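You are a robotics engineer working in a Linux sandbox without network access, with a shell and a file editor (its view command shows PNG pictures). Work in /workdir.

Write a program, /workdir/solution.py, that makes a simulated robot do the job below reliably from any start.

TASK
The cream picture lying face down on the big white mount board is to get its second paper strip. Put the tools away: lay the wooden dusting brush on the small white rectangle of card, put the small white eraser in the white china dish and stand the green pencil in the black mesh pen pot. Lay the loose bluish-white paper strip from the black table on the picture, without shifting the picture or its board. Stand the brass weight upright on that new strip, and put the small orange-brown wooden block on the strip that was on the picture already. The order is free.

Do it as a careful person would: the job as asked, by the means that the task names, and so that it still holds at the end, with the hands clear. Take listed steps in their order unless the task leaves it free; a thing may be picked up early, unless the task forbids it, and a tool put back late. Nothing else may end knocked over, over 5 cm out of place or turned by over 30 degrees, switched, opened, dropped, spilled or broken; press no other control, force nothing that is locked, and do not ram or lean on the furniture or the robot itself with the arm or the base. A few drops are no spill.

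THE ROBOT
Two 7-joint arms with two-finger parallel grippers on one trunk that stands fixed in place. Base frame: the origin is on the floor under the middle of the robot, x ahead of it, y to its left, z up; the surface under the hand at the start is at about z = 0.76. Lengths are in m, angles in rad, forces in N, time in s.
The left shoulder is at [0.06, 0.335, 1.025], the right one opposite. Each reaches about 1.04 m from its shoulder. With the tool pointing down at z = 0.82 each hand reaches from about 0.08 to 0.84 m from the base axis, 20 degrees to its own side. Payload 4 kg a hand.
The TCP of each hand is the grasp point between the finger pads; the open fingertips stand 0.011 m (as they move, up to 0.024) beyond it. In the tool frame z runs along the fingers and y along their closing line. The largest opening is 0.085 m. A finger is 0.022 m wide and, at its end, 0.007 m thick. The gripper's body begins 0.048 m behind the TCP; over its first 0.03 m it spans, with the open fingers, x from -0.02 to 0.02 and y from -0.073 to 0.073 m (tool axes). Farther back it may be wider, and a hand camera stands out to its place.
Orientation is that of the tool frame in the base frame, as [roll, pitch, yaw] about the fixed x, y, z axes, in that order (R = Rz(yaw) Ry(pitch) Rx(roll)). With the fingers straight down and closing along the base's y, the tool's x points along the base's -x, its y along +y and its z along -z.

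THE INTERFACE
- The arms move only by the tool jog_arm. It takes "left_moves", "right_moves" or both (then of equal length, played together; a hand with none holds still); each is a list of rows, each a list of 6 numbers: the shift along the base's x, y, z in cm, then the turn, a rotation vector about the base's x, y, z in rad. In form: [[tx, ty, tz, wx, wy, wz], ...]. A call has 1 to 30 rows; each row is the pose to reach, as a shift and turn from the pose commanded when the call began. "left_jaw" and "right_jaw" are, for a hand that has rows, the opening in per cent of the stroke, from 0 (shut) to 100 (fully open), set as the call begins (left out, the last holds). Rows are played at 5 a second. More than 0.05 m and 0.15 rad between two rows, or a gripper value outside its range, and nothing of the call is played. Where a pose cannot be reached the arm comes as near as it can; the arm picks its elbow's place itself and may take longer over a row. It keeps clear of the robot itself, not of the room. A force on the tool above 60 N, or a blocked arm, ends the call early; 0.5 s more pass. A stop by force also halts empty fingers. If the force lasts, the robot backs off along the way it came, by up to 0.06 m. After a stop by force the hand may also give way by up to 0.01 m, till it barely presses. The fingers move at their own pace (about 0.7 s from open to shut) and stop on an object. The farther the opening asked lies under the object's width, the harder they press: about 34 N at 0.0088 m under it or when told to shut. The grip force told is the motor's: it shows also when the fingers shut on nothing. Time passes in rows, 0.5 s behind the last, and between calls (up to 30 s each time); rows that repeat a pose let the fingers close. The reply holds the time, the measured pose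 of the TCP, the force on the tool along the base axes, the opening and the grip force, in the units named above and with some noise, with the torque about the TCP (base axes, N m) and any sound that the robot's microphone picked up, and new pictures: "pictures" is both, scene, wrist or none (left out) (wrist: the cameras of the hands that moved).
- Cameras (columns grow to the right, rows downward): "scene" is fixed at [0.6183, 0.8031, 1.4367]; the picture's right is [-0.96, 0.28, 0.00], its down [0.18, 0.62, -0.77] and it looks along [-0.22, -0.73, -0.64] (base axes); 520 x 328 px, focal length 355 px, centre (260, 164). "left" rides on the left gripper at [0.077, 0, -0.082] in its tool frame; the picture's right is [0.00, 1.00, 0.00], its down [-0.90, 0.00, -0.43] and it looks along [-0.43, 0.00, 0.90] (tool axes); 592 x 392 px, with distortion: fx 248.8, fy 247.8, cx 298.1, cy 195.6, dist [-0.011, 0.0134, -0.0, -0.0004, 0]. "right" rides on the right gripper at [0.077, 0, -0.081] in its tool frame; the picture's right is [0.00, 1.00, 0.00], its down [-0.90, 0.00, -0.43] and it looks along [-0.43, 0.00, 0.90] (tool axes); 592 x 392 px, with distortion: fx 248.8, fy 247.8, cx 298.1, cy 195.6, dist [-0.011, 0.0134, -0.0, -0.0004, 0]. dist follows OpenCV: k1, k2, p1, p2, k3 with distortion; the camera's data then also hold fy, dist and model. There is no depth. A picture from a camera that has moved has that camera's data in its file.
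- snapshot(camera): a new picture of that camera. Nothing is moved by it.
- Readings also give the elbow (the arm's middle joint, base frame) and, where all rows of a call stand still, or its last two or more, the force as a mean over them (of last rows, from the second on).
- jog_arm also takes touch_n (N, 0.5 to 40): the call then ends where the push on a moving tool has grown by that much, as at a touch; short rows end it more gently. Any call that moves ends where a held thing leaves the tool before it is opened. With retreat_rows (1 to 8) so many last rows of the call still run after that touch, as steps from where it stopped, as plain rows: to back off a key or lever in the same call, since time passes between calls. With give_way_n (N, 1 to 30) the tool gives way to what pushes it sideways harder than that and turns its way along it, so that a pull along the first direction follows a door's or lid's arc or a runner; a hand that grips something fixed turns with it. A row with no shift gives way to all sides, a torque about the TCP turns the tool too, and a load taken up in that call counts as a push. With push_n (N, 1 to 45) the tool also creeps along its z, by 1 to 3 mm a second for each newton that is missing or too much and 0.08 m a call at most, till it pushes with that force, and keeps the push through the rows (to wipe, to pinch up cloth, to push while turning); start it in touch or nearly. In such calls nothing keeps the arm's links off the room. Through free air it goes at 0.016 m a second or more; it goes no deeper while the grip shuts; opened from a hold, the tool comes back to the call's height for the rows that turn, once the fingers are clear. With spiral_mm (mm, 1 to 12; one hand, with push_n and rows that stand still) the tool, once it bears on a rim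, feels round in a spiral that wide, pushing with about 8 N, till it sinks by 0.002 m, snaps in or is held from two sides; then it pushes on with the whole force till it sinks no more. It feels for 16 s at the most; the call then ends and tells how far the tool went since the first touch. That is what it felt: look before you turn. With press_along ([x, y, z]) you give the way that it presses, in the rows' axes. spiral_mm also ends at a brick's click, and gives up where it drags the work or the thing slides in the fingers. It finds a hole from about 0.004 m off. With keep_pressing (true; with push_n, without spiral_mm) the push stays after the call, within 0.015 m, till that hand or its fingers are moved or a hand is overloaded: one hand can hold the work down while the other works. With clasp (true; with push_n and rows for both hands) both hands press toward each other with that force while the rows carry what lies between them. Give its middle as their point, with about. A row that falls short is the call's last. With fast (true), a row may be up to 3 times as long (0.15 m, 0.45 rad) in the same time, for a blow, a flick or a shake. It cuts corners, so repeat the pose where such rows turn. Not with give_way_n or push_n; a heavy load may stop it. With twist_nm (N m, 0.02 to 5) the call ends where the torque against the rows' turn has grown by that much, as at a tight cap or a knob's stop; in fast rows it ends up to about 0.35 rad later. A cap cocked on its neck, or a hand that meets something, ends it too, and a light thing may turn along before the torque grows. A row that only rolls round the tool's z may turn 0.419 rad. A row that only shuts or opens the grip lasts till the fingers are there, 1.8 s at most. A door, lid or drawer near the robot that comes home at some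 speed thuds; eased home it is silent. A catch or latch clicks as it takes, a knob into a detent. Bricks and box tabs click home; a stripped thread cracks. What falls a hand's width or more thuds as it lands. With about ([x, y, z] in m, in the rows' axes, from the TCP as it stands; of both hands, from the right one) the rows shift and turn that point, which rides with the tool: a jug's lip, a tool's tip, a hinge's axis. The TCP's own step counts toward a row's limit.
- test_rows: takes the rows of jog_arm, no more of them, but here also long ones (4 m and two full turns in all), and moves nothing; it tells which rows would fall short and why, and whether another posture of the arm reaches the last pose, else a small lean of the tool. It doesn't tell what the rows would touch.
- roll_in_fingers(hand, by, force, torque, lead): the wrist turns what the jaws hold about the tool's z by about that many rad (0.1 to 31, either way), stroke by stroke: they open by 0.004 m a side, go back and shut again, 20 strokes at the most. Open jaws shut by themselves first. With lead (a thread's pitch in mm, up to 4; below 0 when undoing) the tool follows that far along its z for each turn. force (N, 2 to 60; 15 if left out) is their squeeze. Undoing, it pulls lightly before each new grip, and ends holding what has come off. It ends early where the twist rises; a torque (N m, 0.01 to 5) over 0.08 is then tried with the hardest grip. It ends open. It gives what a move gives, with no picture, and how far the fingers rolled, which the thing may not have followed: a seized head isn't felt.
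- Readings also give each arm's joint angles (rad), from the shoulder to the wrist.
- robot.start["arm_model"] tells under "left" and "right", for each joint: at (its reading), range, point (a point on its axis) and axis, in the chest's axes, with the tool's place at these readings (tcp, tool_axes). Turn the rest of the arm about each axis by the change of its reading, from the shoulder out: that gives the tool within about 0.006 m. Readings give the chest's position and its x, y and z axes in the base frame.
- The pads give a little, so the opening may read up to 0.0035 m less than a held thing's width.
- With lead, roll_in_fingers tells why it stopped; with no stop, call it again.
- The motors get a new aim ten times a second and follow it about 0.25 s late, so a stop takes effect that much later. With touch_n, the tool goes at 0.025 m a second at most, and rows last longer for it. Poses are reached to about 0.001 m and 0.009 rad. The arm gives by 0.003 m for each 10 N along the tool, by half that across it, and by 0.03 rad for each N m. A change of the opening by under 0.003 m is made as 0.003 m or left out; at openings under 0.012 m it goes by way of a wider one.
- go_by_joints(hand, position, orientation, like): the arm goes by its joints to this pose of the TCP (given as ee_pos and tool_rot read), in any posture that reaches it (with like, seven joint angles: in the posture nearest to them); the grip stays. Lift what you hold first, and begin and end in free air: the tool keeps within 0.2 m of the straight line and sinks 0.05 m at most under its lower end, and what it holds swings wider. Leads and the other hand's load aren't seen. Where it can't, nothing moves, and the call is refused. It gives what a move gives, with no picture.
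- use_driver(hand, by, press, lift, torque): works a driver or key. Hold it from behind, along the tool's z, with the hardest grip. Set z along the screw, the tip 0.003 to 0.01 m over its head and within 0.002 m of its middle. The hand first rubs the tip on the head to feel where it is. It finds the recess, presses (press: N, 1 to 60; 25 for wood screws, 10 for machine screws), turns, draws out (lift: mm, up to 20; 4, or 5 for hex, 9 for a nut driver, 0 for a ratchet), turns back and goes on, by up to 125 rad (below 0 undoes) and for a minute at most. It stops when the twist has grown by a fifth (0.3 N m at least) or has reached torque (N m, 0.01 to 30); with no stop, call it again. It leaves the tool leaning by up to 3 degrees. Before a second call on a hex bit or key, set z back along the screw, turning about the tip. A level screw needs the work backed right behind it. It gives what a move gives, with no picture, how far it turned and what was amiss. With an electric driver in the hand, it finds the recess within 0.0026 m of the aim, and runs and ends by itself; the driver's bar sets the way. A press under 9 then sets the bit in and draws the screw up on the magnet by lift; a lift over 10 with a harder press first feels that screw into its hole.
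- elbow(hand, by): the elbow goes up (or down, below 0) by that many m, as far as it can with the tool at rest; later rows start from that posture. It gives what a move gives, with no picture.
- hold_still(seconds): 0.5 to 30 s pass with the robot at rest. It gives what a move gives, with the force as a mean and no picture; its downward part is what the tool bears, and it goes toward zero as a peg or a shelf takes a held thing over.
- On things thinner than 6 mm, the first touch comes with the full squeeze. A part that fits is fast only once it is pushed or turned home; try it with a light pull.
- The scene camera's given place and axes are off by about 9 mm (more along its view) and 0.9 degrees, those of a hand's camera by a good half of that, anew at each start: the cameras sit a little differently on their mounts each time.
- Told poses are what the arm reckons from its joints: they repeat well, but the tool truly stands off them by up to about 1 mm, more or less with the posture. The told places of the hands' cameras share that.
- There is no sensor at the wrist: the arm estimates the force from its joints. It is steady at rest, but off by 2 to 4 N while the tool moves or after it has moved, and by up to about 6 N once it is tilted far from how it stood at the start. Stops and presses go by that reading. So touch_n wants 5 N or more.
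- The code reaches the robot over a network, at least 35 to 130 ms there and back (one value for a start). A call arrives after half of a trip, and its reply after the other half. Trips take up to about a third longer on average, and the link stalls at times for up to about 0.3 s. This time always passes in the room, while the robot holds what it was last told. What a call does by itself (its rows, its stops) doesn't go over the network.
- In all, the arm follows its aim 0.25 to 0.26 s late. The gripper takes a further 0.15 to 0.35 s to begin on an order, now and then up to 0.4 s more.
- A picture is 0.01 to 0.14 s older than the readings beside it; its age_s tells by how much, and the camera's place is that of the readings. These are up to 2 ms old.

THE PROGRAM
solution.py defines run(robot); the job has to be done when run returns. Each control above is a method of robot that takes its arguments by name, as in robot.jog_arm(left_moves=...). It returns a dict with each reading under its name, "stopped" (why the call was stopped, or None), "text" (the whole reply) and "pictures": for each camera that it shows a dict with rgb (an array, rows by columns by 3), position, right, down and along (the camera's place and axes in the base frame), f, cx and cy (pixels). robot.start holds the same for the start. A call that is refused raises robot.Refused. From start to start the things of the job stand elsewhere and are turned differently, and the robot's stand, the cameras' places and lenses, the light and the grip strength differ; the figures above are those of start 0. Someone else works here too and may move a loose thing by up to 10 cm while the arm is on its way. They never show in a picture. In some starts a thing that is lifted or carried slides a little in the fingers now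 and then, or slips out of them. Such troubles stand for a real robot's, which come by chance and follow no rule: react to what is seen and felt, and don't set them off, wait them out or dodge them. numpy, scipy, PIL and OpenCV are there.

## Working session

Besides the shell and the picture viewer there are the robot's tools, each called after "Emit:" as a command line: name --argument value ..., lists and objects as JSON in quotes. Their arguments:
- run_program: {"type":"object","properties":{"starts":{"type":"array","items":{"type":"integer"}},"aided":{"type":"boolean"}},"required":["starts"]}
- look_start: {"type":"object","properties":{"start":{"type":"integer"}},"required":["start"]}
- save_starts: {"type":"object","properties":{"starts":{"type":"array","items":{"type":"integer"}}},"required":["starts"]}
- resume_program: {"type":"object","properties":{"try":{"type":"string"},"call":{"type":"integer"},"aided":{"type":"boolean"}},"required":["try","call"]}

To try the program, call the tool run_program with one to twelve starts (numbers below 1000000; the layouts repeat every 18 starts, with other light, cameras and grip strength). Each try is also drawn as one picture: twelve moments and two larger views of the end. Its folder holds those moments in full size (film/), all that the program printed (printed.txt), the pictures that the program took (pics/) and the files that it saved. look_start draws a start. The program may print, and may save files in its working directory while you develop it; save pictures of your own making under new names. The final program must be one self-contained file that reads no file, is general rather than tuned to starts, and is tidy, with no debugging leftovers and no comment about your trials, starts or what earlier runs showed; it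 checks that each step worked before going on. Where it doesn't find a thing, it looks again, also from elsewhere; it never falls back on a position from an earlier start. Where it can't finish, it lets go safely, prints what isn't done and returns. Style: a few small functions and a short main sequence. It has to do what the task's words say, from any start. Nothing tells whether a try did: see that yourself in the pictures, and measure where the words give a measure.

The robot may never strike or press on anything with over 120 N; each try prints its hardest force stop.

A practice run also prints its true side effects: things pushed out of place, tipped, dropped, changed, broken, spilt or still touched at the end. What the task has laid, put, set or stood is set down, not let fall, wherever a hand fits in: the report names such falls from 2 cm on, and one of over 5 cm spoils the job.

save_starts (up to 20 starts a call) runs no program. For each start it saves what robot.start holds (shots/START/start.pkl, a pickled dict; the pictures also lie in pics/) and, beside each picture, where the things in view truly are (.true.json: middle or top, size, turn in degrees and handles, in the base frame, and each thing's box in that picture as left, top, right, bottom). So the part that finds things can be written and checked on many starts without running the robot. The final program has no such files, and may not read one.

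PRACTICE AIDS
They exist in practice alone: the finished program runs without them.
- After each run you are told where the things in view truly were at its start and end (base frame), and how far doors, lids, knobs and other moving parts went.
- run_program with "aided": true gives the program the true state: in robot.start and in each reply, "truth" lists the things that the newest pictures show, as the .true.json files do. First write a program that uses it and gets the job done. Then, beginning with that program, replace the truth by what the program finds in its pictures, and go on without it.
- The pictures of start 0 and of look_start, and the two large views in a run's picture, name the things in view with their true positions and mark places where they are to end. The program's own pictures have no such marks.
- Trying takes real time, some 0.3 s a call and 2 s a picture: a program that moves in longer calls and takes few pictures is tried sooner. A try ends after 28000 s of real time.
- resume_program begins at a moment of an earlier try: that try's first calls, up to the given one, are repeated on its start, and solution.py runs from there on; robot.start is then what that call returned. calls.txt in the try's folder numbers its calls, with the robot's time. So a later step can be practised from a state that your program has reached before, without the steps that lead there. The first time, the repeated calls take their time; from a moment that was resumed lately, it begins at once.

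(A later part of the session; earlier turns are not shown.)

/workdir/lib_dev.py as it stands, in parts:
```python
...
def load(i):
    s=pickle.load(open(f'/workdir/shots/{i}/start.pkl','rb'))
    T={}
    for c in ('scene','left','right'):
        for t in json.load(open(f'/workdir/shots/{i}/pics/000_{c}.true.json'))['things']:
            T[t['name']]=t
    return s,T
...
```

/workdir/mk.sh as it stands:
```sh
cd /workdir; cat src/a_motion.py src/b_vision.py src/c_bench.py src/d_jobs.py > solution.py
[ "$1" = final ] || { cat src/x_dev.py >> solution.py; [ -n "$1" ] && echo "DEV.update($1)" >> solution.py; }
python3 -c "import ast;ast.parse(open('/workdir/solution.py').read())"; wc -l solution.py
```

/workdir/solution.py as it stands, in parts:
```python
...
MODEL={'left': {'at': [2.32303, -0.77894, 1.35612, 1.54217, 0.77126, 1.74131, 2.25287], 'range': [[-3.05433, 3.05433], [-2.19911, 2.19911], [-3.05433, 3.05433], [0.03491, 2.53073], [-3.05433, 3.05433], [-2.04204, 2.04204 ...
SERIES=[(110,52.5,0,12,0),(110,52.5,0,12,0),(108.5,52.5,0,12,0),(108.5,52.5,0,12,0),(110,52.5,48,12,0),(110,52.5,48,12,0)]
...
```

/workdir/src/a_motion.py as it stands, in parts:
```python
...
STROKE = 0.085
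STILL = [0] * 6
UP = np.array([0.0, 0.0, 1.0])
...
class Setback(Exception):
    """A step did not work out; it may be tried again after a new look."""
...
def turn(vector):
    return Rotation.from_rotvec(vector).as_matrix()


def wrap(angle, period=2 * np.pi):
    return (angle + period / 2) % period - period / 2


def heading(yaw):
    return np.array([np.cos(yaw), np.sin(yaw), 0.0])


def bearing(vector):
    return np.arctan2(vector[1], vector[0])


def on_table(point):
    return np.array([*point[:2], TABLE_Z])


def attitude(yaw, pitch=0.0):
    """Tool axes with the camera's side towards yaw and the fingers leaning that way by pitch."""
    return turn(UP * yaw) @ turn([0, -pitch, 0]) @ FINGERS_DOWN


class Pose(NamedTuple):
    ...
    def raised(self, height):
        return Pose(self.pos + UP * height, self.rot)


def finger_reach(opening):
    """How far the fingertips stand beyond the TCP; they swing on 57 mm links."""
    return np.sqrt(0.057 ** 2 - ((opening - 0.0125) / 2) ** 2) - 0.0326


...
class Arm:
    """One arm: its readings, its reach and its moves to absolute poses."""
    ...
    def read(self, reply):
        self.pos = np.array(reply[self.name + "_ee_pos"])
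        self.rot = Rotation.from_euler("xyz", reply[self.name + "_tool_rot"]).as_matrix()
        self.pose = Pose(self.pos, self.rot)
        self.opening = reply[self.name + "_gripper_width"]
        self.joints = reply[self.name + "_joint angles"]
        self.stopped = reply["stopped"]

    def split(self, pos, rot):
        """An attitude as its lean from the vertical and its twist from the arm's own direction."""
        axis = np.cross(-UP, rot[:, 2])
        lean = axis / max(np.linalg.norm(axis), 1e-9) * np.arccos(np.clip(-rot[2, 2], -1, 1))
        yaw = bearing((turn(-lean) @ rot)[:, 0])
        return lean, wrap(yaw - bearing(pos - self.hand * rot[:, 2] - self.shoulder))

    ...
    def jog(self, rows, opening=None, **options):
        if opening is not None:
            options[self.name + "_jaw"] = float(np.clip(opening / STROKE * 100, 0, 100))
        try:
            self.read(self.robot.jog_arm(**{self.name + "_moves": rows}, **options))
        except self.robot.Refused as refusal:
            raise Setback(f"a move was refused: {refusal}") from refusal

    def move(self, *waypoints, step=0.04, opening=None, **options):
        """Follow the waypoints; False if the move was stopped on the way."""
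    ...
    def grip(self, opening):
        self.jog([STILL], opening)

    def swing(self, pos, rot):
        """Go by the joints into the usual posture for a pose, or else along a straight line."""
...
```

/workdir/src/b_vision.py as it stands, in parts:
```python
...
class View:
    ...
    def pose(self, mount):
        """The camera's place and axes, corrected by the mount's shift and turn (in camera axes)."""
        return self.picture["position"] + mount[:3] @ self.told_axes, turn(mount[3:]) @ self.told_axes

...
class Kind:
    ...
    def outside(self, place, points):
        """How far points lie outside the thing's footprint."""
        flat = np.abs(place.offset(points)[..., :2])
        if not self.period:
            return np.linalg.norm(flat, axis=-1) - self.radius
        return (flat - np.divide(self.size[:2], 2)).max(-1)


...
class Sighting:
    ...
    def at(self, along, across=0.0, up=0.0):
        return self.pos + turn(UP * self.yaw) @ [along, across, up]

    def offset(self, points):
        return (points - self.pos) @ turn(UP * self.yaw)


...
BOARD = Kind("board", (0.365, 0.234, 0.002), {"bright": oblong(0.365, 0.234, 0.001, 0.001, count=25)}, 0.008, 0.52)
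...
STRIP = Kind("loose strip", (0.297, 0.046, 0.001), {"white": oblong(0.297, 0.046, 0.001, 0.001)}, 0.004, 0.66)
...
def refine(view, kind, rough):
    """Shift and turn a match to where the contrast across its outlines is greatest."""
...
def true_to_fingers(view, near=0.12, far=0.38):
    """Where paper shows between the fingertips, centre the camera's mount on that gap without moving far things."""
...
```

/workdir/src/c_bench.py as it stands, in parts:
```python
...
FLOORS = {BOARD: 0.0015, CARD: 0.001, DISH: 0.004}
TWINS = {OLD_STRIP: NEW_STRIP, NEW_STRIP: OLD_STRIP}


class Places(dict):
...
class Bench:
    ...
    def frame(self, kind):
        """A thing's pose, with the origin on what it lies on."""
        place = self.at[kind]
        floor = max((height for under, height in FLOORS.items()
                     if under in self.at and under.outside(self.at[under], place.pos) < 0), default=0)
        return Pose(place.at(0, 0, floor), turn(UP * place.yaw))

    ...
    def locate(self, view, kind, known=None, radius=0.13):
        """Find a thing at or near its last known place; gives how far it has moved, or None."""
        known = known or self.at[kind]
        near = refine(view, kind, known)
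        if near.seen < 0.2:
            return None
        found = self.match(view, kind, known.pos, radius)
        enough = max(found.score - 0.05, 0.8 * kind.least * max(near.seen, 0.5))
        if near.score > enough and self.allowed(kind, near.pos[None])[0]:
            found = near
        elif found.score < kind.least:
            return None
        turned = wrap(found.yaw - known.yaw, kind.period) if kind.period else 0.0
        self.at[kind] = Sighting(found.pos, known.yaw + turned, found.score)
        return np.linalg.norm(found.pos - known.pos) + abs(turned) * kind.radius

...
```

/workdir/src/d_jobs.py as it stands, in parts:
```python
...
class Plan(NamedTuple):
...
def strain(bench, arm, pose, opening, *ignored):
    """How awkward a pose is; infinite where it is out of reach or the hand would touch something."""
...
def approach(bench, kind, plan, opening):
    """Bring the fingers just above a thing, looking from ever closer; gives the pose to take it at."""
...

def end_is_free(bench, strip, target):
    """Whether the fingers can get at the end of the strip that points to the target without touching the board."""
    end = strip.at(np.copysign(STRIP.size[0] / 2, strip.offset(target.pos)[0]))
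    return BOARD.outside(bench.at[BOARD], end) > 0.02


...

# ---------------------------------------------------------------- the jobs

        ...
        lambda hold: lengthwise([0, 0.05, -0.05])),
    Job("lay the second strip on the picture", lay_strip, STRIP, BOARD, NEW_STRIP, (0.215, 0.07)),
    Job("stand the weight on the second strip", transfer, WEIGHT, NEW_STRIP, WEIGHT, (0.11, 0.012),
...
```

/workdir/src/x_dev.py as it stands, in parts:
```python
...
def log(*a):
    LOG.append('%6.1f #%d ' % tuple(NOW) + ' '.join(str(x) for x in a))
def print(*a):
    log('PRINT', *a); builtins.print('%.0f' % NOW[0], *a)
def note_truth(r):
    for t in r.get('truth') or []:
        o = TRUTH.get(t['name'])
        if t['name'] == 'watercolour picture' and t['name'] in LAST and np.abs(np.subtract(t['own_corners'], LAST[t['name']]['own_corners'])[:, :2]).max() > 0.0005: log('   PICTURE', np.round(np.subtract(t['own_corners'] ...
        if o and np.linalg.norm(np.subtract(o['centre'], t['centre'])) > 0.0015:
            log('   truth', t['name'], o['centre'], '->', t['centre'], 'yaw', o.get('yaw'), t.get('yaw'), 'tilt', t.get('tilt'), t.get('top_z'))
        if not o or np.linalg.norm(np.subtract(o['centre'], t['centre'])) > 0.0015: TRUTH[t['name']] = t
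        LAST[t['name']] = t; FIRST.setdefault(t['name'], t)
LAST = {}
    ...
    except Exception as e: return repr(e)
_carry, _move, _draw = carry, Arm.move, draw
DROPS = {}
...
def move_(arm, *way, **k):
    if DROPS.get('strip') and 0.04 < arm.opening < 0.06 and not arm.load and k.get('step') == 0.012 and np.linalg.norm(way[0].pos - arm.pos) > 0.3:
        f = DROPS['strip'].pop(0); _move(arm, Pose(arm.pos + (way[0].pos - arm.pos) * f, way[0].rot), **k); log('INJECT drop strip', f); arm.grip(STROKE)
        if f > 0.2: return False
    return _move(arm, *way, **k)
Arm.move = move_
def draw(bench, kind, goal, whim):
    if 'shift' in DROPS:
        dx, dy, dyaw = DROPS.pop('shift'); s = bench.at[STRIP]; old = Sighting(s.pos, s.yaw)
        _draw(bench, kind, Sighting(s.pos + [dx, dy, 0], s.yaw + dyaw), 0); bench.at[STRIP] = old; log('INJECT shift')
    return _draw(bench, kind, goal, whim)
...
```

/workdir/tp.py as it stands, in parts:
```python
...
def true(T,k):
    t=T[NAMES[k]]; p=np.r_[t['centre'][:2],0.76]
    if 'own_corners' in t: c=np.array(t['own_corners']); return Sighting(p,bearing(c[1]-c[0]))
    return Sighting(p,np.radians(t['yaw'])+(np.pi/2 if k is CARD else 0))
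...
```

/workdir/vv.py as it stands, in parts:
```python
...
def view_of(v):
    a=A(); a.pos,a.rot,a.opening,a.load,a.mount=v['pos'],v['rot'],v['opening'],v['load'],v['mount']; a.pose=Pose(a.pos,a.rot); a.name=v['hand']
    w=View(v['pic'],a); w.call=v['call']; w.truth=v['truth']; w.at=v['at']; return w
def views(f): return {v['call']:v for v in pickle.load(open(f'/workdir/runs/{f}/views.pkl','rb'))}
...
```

```bash
cd /workdir && cat > exp_strip8.py <<'E'

def run(robot):
    T = {}
    class R:
        start = robot.start; Refused = robot.Refused
        def __getattr__(s, n):
            def call(**k):
                r = getattr(robot, n)(**k); T.update({t['name']: t for t in r.get('truth') or []}); return r
            return call
    robot.start.setdefault('arm_model', MODEL)
    rb = R(); arm = Arm(rb, 'left'); right = Arm(rb, 'right')
    right.swing(right.shoulder + [0.34, -0.25, 0], attitude(-0.6))
    rb.snapshot(camera='scene')
    home = on_table(T['paper strip']['centre'])
    P = [np.array(T['watercolour picture']['own_corners'])[:, :2]]
    def ends():
        c = np.array(T['paper strip']['own_corners']); a, b = (c[0] + c[3]) / 2, (c[1] + c[2]) / 2
        return (b, a) if a[1] < b[1] else (a, b)
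    def st():
        t = T['paper strip']
        p = np.array(T['watercolour picture']['own_corners'])[:, :2]; d = np.round((p - P[0]) * 1e3).astype(int)
        if np.abs(d).max() > 1: P[0] = p
        a, b = ends()
        return '%.0f(%.0f,%.0f|%.0f,%.0f)' % ((t['top_z'] - arm.pos[2] + finger_reach(arm.opening)) * 1e3, *(a[:2] * 1e3), *(b[:2] * 1e3)) + (' PIC%s' % d.tolist() if np.abs(d).max() > 1 else '')
    for sg, lift, goals in SERIES:
        a, b = ends()
        e, o = (a, b) if sg > 0 else (b, a)
        u = (e - o) * [1, 1, 0]; u /= np.linalg.norm(u)
        p = on_table(e - u * 0.04) + UP * finger_reach(STROKE)
        start = Pose(p, turn(np.cross(UP, u) * 0.01) @ attitude(bearing(u) - sg * np.pi / 2))
        if arm.pos[2] > 0.9: arm.swing(*start.raised(0.15))
        arm.move(arm.pose.raised(0.03), start.raised(0.07), start.raised(0.03))
        arm.move(start.raised(0.008), step=0.005, touch_n=8)
        arm.move(start.raised(-0.008), step=0.002, touch_n=5)
        arm.jog([[0] * 6] * 2, push_n=8)
        arm.jog([[0] * 6] * 6, 0.063, push_n=8)
        out = ['%+d' % sg]
        axis = np.cross(UP, u)
        for h, w in ((32, 57), (52, 52.5)):
            arm.jog([[0, 0, 0, *(axis * h / 1e3 * k)] for k in (0.5, 1, 1)], push_n=7)
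            arm.jog([[0] * 6] * 5, w / 1e3, push_n=7)
        ok = arm.move(Pose(arm.pos + UP * 0.014, start.rot), step=0.004); out += ['lift', st()]
        longer = finger_reach(arm.opening) - finger_reach(STROKE)
        for dist, side, yaw in goals:
            u0 = heading(np.radians(92 + yaw)); end = Pose(home + heading(np.radians(92)) * dist + [side, 0, 0] + u0 * sg * 0.1085 + UP * finger_reach(STROKE), attitude(np.radians(2 + yaw)))
            ok = ok and arm.move(end.raised(longer + lift), step=0.012); out += ['\n   to', dist, side, yaw, 'want (%.0f,%.0f)' % tuple((end.pos + u0 * (0.1485 - sg * 0.1085))[:2] * 1e3), st()]
            ok = ok and T['paper strip']['top_z'] > 0.79
        if ok: arm.move(end.raised(longer + 0.009), step=0.004); out += ['low', st()]
        arm.grip(STROKE); arm.move(arm.pose.raised(0.04), step=0.01)
        print(*out, 'OK' if ok else 'SLIP', st(), 'rel %.0f' % ((T['paper strip']['top_z'] - 0.76) * 1e3))
E
cat > mke7.py <<'E'
import sys,pickle
m=pickle.load(open('shots/16/start.pkl','rb'))['arm_model']
open('solution.py','w').write(open('src/a_motion.py').read()+open(sys.argv[2]).read()+'\nMODEL=%r\nSERIES=%s\n'%(m,sys.argv[1]))
E
python3 mke7.py "[(1,0.022,[(0.17,0,0)]),(-1,0.016,[(0.39,0,0),(0.17,0,0),(0.39,0.025,0),(0.17,0,0),(0.39,0.025,-4),(0.17,0,0),(0.39,0.025,4),(0.17,0,0),(0.39,0.025,0)])]" exp_strip8.py
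```

```text
(no output)
```

Emit:
resume_program --try "039_start70" --call 70 --aided true

```text
start 70: the program ran to its end; ended at 240 s after 39 calls; force stops 0; side effects: none; picture: runs/042_start70/film.png
truly, at the start (base frame, m): flat dusting brush middle [0.408, 0.27, 0.765], turned 0.0 degrees; mount board offcut middle [0.892, 0.322, 0.761], turned 52.0 degrees; eraser middle [0.432, 0.107, 0.767], turned -3.0 degrees; white china dish middle [0.478, -0.421, 0.781], turned 134.0 degrees; green pencil middle [0.806, 0.2, 0.764], turned -166.0 degrees; pen pot middle [0.841, 0.081, 0.809], turned 53.0 degrees; paper strip middle [0.43, -0.18, 0.76], its own corners [[0.402, -0.032, 0.76], [0.412, -0.329, 0.76], [0.458, -0.328, 0.761], [0.448, -0.031, 0.761]], 100% lying open; watercolour picture middle [0.475, 0.22, 0.761], its own corners [[0.387, 0.359, 0.762], [0.398, 0.076, 0.763], [0.562, 0.082, 0.762], [0.551, 0.365, 0.762]], 100% lying open; brass paper weight middle [0.737, 0.113, 0.782], turned -69.0 degrees; pine offcut middle [0.674, 0.311, 0.767], turned -130.0 degrees; picture's paper strip middle [0.532, 0.23, 0.762], its own corners [[0.503, 0.378, 0.763], [0.515, 0.081, 0.763], [0.562, 0.083, 0.762], [0.549, 0.38, 0.762]], 100% lying open; white mount board middle [0.476, 0.218, 0.761], turned -88.0 degrees; near turn button middle [0.64, -0.283, 0.792], turned to 0.0 degrees (shut 0.0, open 90.0); left turn button middle [0.753, -0.081, 0.792], turned to 0.0 degrees (shut 0.0, open 90.0)
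truly, at the end (base frame, m): flat dusting brush middle [0.891, 0.321, 0.766], turned -38.0 degrees; mount board offcut middle [0.892, 0.322, 0.761], turned 52.0 degrees; eraser middle [0.48, -0.421, 0.771], turned -15.0 degrees; white china dish middle [0.478, -0.421, 0.781], turned 134.0 degrees; green pencil middle [0.806, 0.2, 0.764], turned -166.0 degrees; pen pot middle [0.841, 0.081, 0.809], turned 53.0 degrees; paper strip middle [0.443, 0.208, 0.761], its own corners [[0.412, 0.355, 0.762], [0.426, 0.058, 0.763], [0.473, 0.061, 0.763], [0.459, 0.357, 0.762]], 100% lying open; watercolour picture middle [0.475, 0.219, 0.761], its own corners [[0.39, 0.359, 0.762], [0.397, 0.076, 0.762], [0.561, 0.08, 0.762], [0.554, 0.363, 0.762]], 100% lying open; brass paper weight middle [0.737, 0.113, 0.782], turned -69.0 degrees; pine offcut middle [0.532, 0.234, 0.768], turned 92.0 degrees; picture's paper strip middle [0.533, 0.23, 0.762], its own corners [[0.505, 0.377, 0.763], [0.514, 0.081, 0.763], [0.561, 0.082, 0.762], [0.551, 0.379, 0.762]], 100% lying open; white mount board middle [0.476, 0.218, 0.761], turned -88.0 degrees; bone folder middle [0.425, -0.7, 0.763], turned 78.0 degrees; brown backing board middle [0.7, -0.705, 0.761], turned 1.0 degrees; third length of tape middle [0.514, 0.542, 0.775], its own corners [[0.5, 0.551, 0.761], [0.53, 0.54, 0.761], [0.531, 0.541, 0.79], [0.5, 0.55, 0.79]], 18% lying open
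truly, parts that move: near turn button turns from 0 (shut) to 90 (open) degrees: 0 at the start, 0 to 0 on the way, 0 at the end; left turn button turns from 0 (shut) to 90 (open) degrees: 0 at the start, 0 to 0 on the way, 0 at the end
+1 lift 28(425,-46|440,-310) 
   to 0.17 0 0 want (419,138) 29(418,125|433,-136) low 28(419,124|434,-142) OK -55(418,144|433,-153) rel 3
-1 lift 28(418,126|432,-138) 
   to 0.39 0 0 want (411,358) 28(416,340|421,75) 
   to 0.17 0 0 want (419,138) 28(418,118|430,-146) 
   to 0.39 0.025 0 want (436,358) 27(437,339|446,75) 
   to 0.17 0 0 want (419,138) 27(420,120|428,-144) 
   to 0.39 0.025 -4 want (447,358) 28(447,338|438,74) 
   to 0.17 0 0 want (419,138) 28(419,120|430,-144) 
   to 0.39 0.025 4 want (426,357) 28(424,338|456,76) 
   to 0.17 0 0 want (419,138) 28(419,119|430,-145) 
   to 0.39 0.025 0 want (436,358) 28(436,339|446,74) low 28(436,342|448,76) OK -56(436,356|450,60) rel 3
```

```bash
cd /workdir && cat > t9.py <<'E'
from vv import *
from tp import true
from lib_dev import load
import glob
for i in range(18):
    s,T=load(i); b=true(T,BOARD); st=true(T,STRIP)
    c=np.array(T['watercolour picture']['own_corners']); o=b.offset(c)[:,:2]*1e3
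    so=b.offset(st.pos); sg=np.sign(so[0]); 
    ends=sorted(BOARD.outside(b,st.at(e))*1e3 for e in(-.1485,.1485))
    print(i,'pic x',(o[:,0]*sg).round().tolist(),'strip ends',np.round(ends),'dyaw %.0f'%np.degrees(wrap(st.yaw-b.yaw,np.pi)))
for f in sorted(glob.glob('runs/03[3-9]*/views.pkl')):
    V=views(f.split('/')[1]); v=V[max(V)]; v0=V[min(V)]
    try:
        T=v['truth']; b=true(T,BOARD); sg=np.sign(b.offset(true(v0['truth'],STRIP).pos)[0])
        print(f, (b.offset(true(T,STRIP).pos)*[sg,1,0]*1e3).round())
    except Exception as e: print(f,e)
E
python3 t9.py
```

```text
0 pic x [-144.0, 139.0, 139.0, -144.0] strip ends [ 65. 362.] dyaw -0
1 pic x [-144.0, 139.0, 139.0, -144.0] strip ends [ 65. 362.] dyaw -0
2 pic x [-144.0, 139.0, 139.0, -144.0] strip ends [ 65. 362.] dyaw -0
3 pic x [-144.0, 139.0, 139.0, -144.0] strip ends [ 65. 362.] dyaw -0
4 pic x [-144.0, 139.0, 139.0, -144.0] strip ends [ 65. 362.] dyaw -0
5 pic x [-144.0, 139.0, 139.0, -144.0] strip ends [ 65. 362.] dyaw -0
6 pic x [-144.0, 139.0, 139.0, -144.0] strip ends [ 65. 362.] dyaw -0
7 pic x [-144.0, 139.0, 139.0, -144.0] strip ends [ 65. 362.] dyaw -0
8 pic x [-144.0, 139.0, 139.0, -144.0] strip ends [ 65. 362.] dyaw -0
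9 pic x [-144.0, 139.0, 139.0, -144.0] strip ends [ 65. 362.] dyaw -0
10 pic x [-144.0, 139.0, 139.0, -144.0] strip ends [ 65. 362.] dyaw -0
11 pic x [-144.0, 139.0, 139.0, -144.0] strip ends [ 65. 362.] dyaw -0
12 pic x [-144.0, 139.0, 139.0, -144.0] strip ends [ 65. 362.] dyaw -0
13 pic x [-144.0, 139.0, 139.0, -144.0] strip ends [ 65. 362.] dyaw -0
14 pic x [-144.0, 139.0, 139.0, -144.0] strip ends [ 65. 362.] dyaw -0
15 pic x [-144.0, 139.0, 139.0, -144.0] strip ends [ 65. 362.] dyaw -0
16 pic x [-144.0, 139.0, 139.0, -144.0] strip ends [ 65. 362.] dyaw -0
17 pic x [-144.0, 139.0, 139.0, -144.0] strip ends [ 65. 362.] dyaw -0
runs/034_start16/views.pkl [396. -60.   0.]
runs/034_start4/views.pkl [396. -60.   0.]
runs/034_start45/views.pkl [396. -60.   0.]
runs/034_start47/views.pkl [396. -60.   0.]
runs/034_start48/views.pkl [396. -60.   0.]
runs/034_start49/views.pkl [396. -60.   0.]
runs/034_start50/views.pkl [396. -60.   0.]
runs/034_start51/views.pkl [396. -60.   0.]
runs/034_start52/views.pkl [458. -74.   0.]
runs/034_start55/views.pkl [396. -60.   0.]
runs/035_start16/views.pkl [ -5. -19.   0.]
runs/035_start4/views.pkl [ -2. -15.   0.]
runs/035_start45/views.pkl [  0. -18.   0.]
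runs/035_start47/views.pkl [ -8. -16.   0.]
runs/035_start48/views.pkl [ -6. -15.   0.]
runs/035_start50/views.pkl [ -4. -16.   0.]
runs/035_start52/views.pkl [ -5. -13.   0.]
runs/035_start55/views.pkl [ -5. -13.   0.]
runs/039_start70/views.pkl [ 70. -27.   0.]
runs/039_start74/views.pkl [ -6. -15.   0.]
```

```bash
cd /workdir && python3 - <<'E'
p='src/d_jobs.py'; s=open(p).read()
a=s.index('def end_is_free'); b=s.index('# ---------------------------------------------------------------- the jobs')
new='''def over_strip(bench, kind, goal, along, opening, whim):
    """Bring the easier hand above a place along the strip; gives the arm and its poses there and at the goal."""
    lean, end = turn([0, np.copysign(0.01, along), 0]), Pose(goal.pos, turn(UP * goal.yaw))
    grips = [Pose(np.array([along, 0, finger_reach(opening)]), lean @ attitude(side * np.pi / 2)) for side in (1, -1)]
    plan = min((Plan(whim * np.random.rand() + strain(bench, arm, bench.frame(kind) @ grip, opening)
                     + strain(bench, arm, end @ grip, opening), arm, grip)
                for arm, grip in product(bench.arms, grips)), key=lambda plan: plan.cost)
    if plan.cost == np.inf:
        raise Setback("no hand can move the strip to its place")
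    return plan.arm, approach(bench, kind, plan, opening), end @ plan.pick


def touch_down(arm, pose, force):
    if arm.move(pose.raised(0.008), step=0.005, touch_n=8):
        arm.move(pose.raised(-0.008), step=0.002, touch_n=5)
    if abs(arm.pos[2] - pose.pos[2]) > 0.005:
        raise Setback("the fingers did not get down to the strip")
    arm.jog([STILL] * 2, push_n=force)


def gather(arm, pose, outward, span):
    """Push the strip's end up into an arch of that span and lift it; False if it slips.

    The outer fingertip stays on the table while the inner one tips up, so that the arch stays round."""
    touch_down(arm, pose, 8)
    arm.jog([STILL] * 6, 0.063, push_n=8)
    for tilt, opening in ((0.032, 0.057), (0.052, span)):
        arm.jog([[0, 0, 0, *np.cross(UP, outward) * tilt * share] for share in (0.5, 1, 1)], push_n=7)
        arm.jog([STILL] * 5, opening, push_n=7)
    return arm.move(Pose(arm.pos + UP * 0.014, pose.rot), step=0.004)


def guide(bench, kind, goal, end, whim):
    """Take the strip by one end (1 or -1) and glide it to the goal; gives where it was let go."""
    along, span = end * (STRIP.size[0] / 2 - 0.04 - 0.006 * whim), 0.0525 - 0.008 * whim
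    arm, start, finish = over_strip(bench, kind, goal, along, STROKE, whim)
    finish = finish.raised(finger_reach(span) - finger_reach(STROKE))
    try:
        if gather(arm, start, end * heading(bench.at[kind].yaw), span) and arm.move(finish.raised(0.022), step=0.012):
            arm.move(finish.raised(0.009), step=0.004)
    finally:
        arm.grip(STROKE)
        arm.move(arm.pose.raised(0.04), step=0.01)
    return Sighting(on_table(arm.pos) - along * heading(goal.yaw), goal.yaw)


def ease_back(bench, kind, end, distance, whim):
    """Slide the strip towards one end (1 or -1) with the shut fingers resting on that end; gives its new place."""
    goal = Sighting(bench.at[kind].at(end * distance), bench.at[kind].yaw)
    arm, start, finish = over_strip(bench, kind, goal, end * (STRIP.size[0] / 2 - 0.01), 0.0, whim)
    try:
        touch_down(arm, start, 5)
        arm.move(finish.raised(arm.pos[2] - finish.pos[2]), step=0.006, push_n=5)
    finally:
        arm.move(arm.pose.raised(0.04), step=0.01)
    return goal


def lay_strip(bench, job, whim):
    """Bring the strip to beside the first one, never pressing on the picture.

    It is drawn by its front end if that is on the table, or pushed by its back end once the front is on the
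    picture; where neither end can be taken, it is first eased back."""
    kind = NEW_STRIP if NEW_STRIP in bench.at else STRIP
    board, first, strip = bench.at[BOARD], bench.at[OLD_STRIP], bench.at[kind]
    along, across, _ = first.offset(board.pos)
    goal = Sighting(first.at(along, np.copysign(0.072, across)), strip.yaw + wrap(first.yaw - strip.yaw, np.pi))
    way = np.sign(strip.offset(goal.pos)[0])
    front, back = (BOARD.outside(board, strip.at(end * STRIP.size[0] / 2)) for end in (way, -way))
    if front > 0.02:
        place = guide(bench, kind, goal, way, whim)
    elif front < -0.07 and back > 0.095:
        place = guide(bench, kind, goal, -way, whim)
    elif back > -0.015:
        place = ease_back(bench, kind, -way, 0.045 - front if back > 0.095 else 0.115 - back, whim)
    else:
        raise Setback("the strip cannot be taken without shifting the picture")
    bench.at[STRIP], bench.at[NEW_STRIP] = strip, place


'''
s=s[:a]+new+s[b:]
s=s.replace("NEW_STRIP, (0.215, 0.07))","NEW_STRIP, (0.155, 0.07))")
open(p,'w').write(s)

p='src/c_bench.py'; s=open(p).read()
s=s.replace('''TWINS = {OLD_STRIP: NEW_STRIP, NEW_STRIP: OLD_STRIP}
''','''TWINS = {OLD_STRIP: NEW_STRIP, NEW_STRIP: OLD_STRIP}
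CLOSE_LOOKS = {ERASER: SLEEVE}
''')
s=s.replace('''            return None
        turned = wrap(''','''            return None
        if kind in CLOSE_LOOKS and (closer := refine(view, CLOSE_LOOKS[kind], found)).score > CLOSE_LOOKS[kind].least:
            found = closer
        turned = wrap(''')
open(p,'w').write(s)

p='src/x_dev.py'; s=open(p).read()
s=s.replace("_carry, _move, _draw = carry, Arm.move, draw","_carry, _move = carry, Arm.move")
a=s.index('def draw(bench'); b=s.index('def run(robot)')
s=s[:a]+s[b:]
s=s.replace("np.linalg.norm(way[0].pos - arm.pos) > 0.3:","np.linalg.norm(way[0].pos - arm.pos) > 0.1:")
s=s.replace("""        if t['name'] == 'watercolour picture' and""","""        if t['name'] == 'white mount board' and t['name'] in LAST and (np.abs(np.subtract(t['centre'], LAST[t['name']]['centre'])).max() > 0.0005 or t['yaw'] != LAST[t['name']]['yaw']): log('   BOARD', t['centre'], t['yaw'])
        if t['name'] == 'watercolour picture' and""")
open(p,'w').write(s)
E
cat mkby.py; awk 'length>120' src/[a-d]_*.py
cat >> ter8.py <<'E'
E
cat > ter9.py <<'E'
from vv import *
E=[v for v in pickle.load(open('v/erasers.pkl','rb')) if v['f']!='015_start15']
for lo,hi in ((0,0.88),(0.88,1)):
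    R=[]
    for v in E:
        if not lo<v['pos'][2]<hi: continue
        w=view_of(v); true_to_fingers(w); t=v['truth']['eraser']; tr=Sighting(on_table(t['centre']),np.radians(t['yaw']))
        r=refine(w,ERASER,Sighting(*v['at']['eraser'])); s=refine(w,SLEEVE,r)
        e=lambda s:(*(tr.offset(s.pos)*1e3)[:2],np.degrees(wrap(s.yaw-tr.yaw,np.pi)))
        R.append((*e(r),*e(s),s.score))
    R=np.array(R); print(len(R),'rms',np.sqrt((R**2).mean(0)).round(2),'max',np.abs(R).max(0).round(1),'scores',np.sort(R[:,-1])[:6].round(2))
E
python3 ter9.py
```

```text
# mkby.py "{start: dict(jobs=.., drops=..)}" : build with per-start dev settings
import sys,pickle,os
cfg=eval(sys.argv[1]); by={'%.4f'%pickle.load(open(f'shots/{k}/start.pkl','rb'))['left_ee_pos'][0]:v for k,v in cfg.items()}
assert len(by)==len(cfg)
os.system('bash mk.sh'); open('solution.py','a').write('DEV.update(by=%r)\n'%by)
67 rms [3.45 0.64 1.52 4.4  0.62 0.54 0.82] max [8.2 1.3 5.3 8.6 1.3 1.1 0.9] scores [0.75 0.76 0.77 0.78 0.78 0.78]
67 rms [3.59 1.47 1.58 4.19 1.92 0.61 0.8 ] max [ 7.   3.5  8.7  6.9 10.6  1.6  0.9] scores [0.36 0.66 0.74 0.75 0.76 0.78]
```

```bash
cd /workdir && echo "    print(R[np.argsort(R[:,-1])[:3]].round(2), np.sort(np.abs(R[:,4]))[-3:].round(1))" >> ter9.py && python3 ter9.py && python3 mkby.py "{16:dict(jobs=[0,1,2,3,4],drops=dict(strip=[0.93])), 4:dict(jobs=[0,1,3],drops=dict(strip=[0.85])), 9:dict(jobs=[0,1,3],drops=dict(strip=[0.6,0.7])), 11:dict(jobs=[0,1,3],drops=dict(strip=[0.25])), 14:dict(jobs=[0,1,3],drops=dict(strip=[0.42]))}"
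```

```text
67 rms [3.45 0.64 1.52 4.4  0.62 0.54 0.82] max [8.2 1.3 5.3 8.6 1.3 1.1 0.9] scores [0.75 0.76 0.77 0.78 0.78 0.78]
[[-1.59 -0.62 -1.13 -2.91 -0.6  -0.77  0.75]
 [-2.24 -0.85 -0.38 -4.45 -0.84  0.34  0.76]
 [-1.08 -0.96 -1.14 -2.48 -0.9  -1.02  0.77]] [1.2 1.3 1.3]
67 rms [3.59 1.47 1.58 4.19 1.92 0.61 0.8 ] max [ 7.   3.5  8.7  6.9 10.6  1.6  0.9] scores [0.36 0.66 0.74 0.75 0.76 0.78]
[[ -3.07  -3.18   8.66  -3.8  -10.65   0.47   0.36]
 [ -3.12  -1.68   0.97  -2.15  -1.65   0.02   0.66]
 [ -5.69  -1.52  -0.42  -5.53  -1.48  -0.71   0.74]] [ 3.5  3.6 10.6]
1169 solution.py
```

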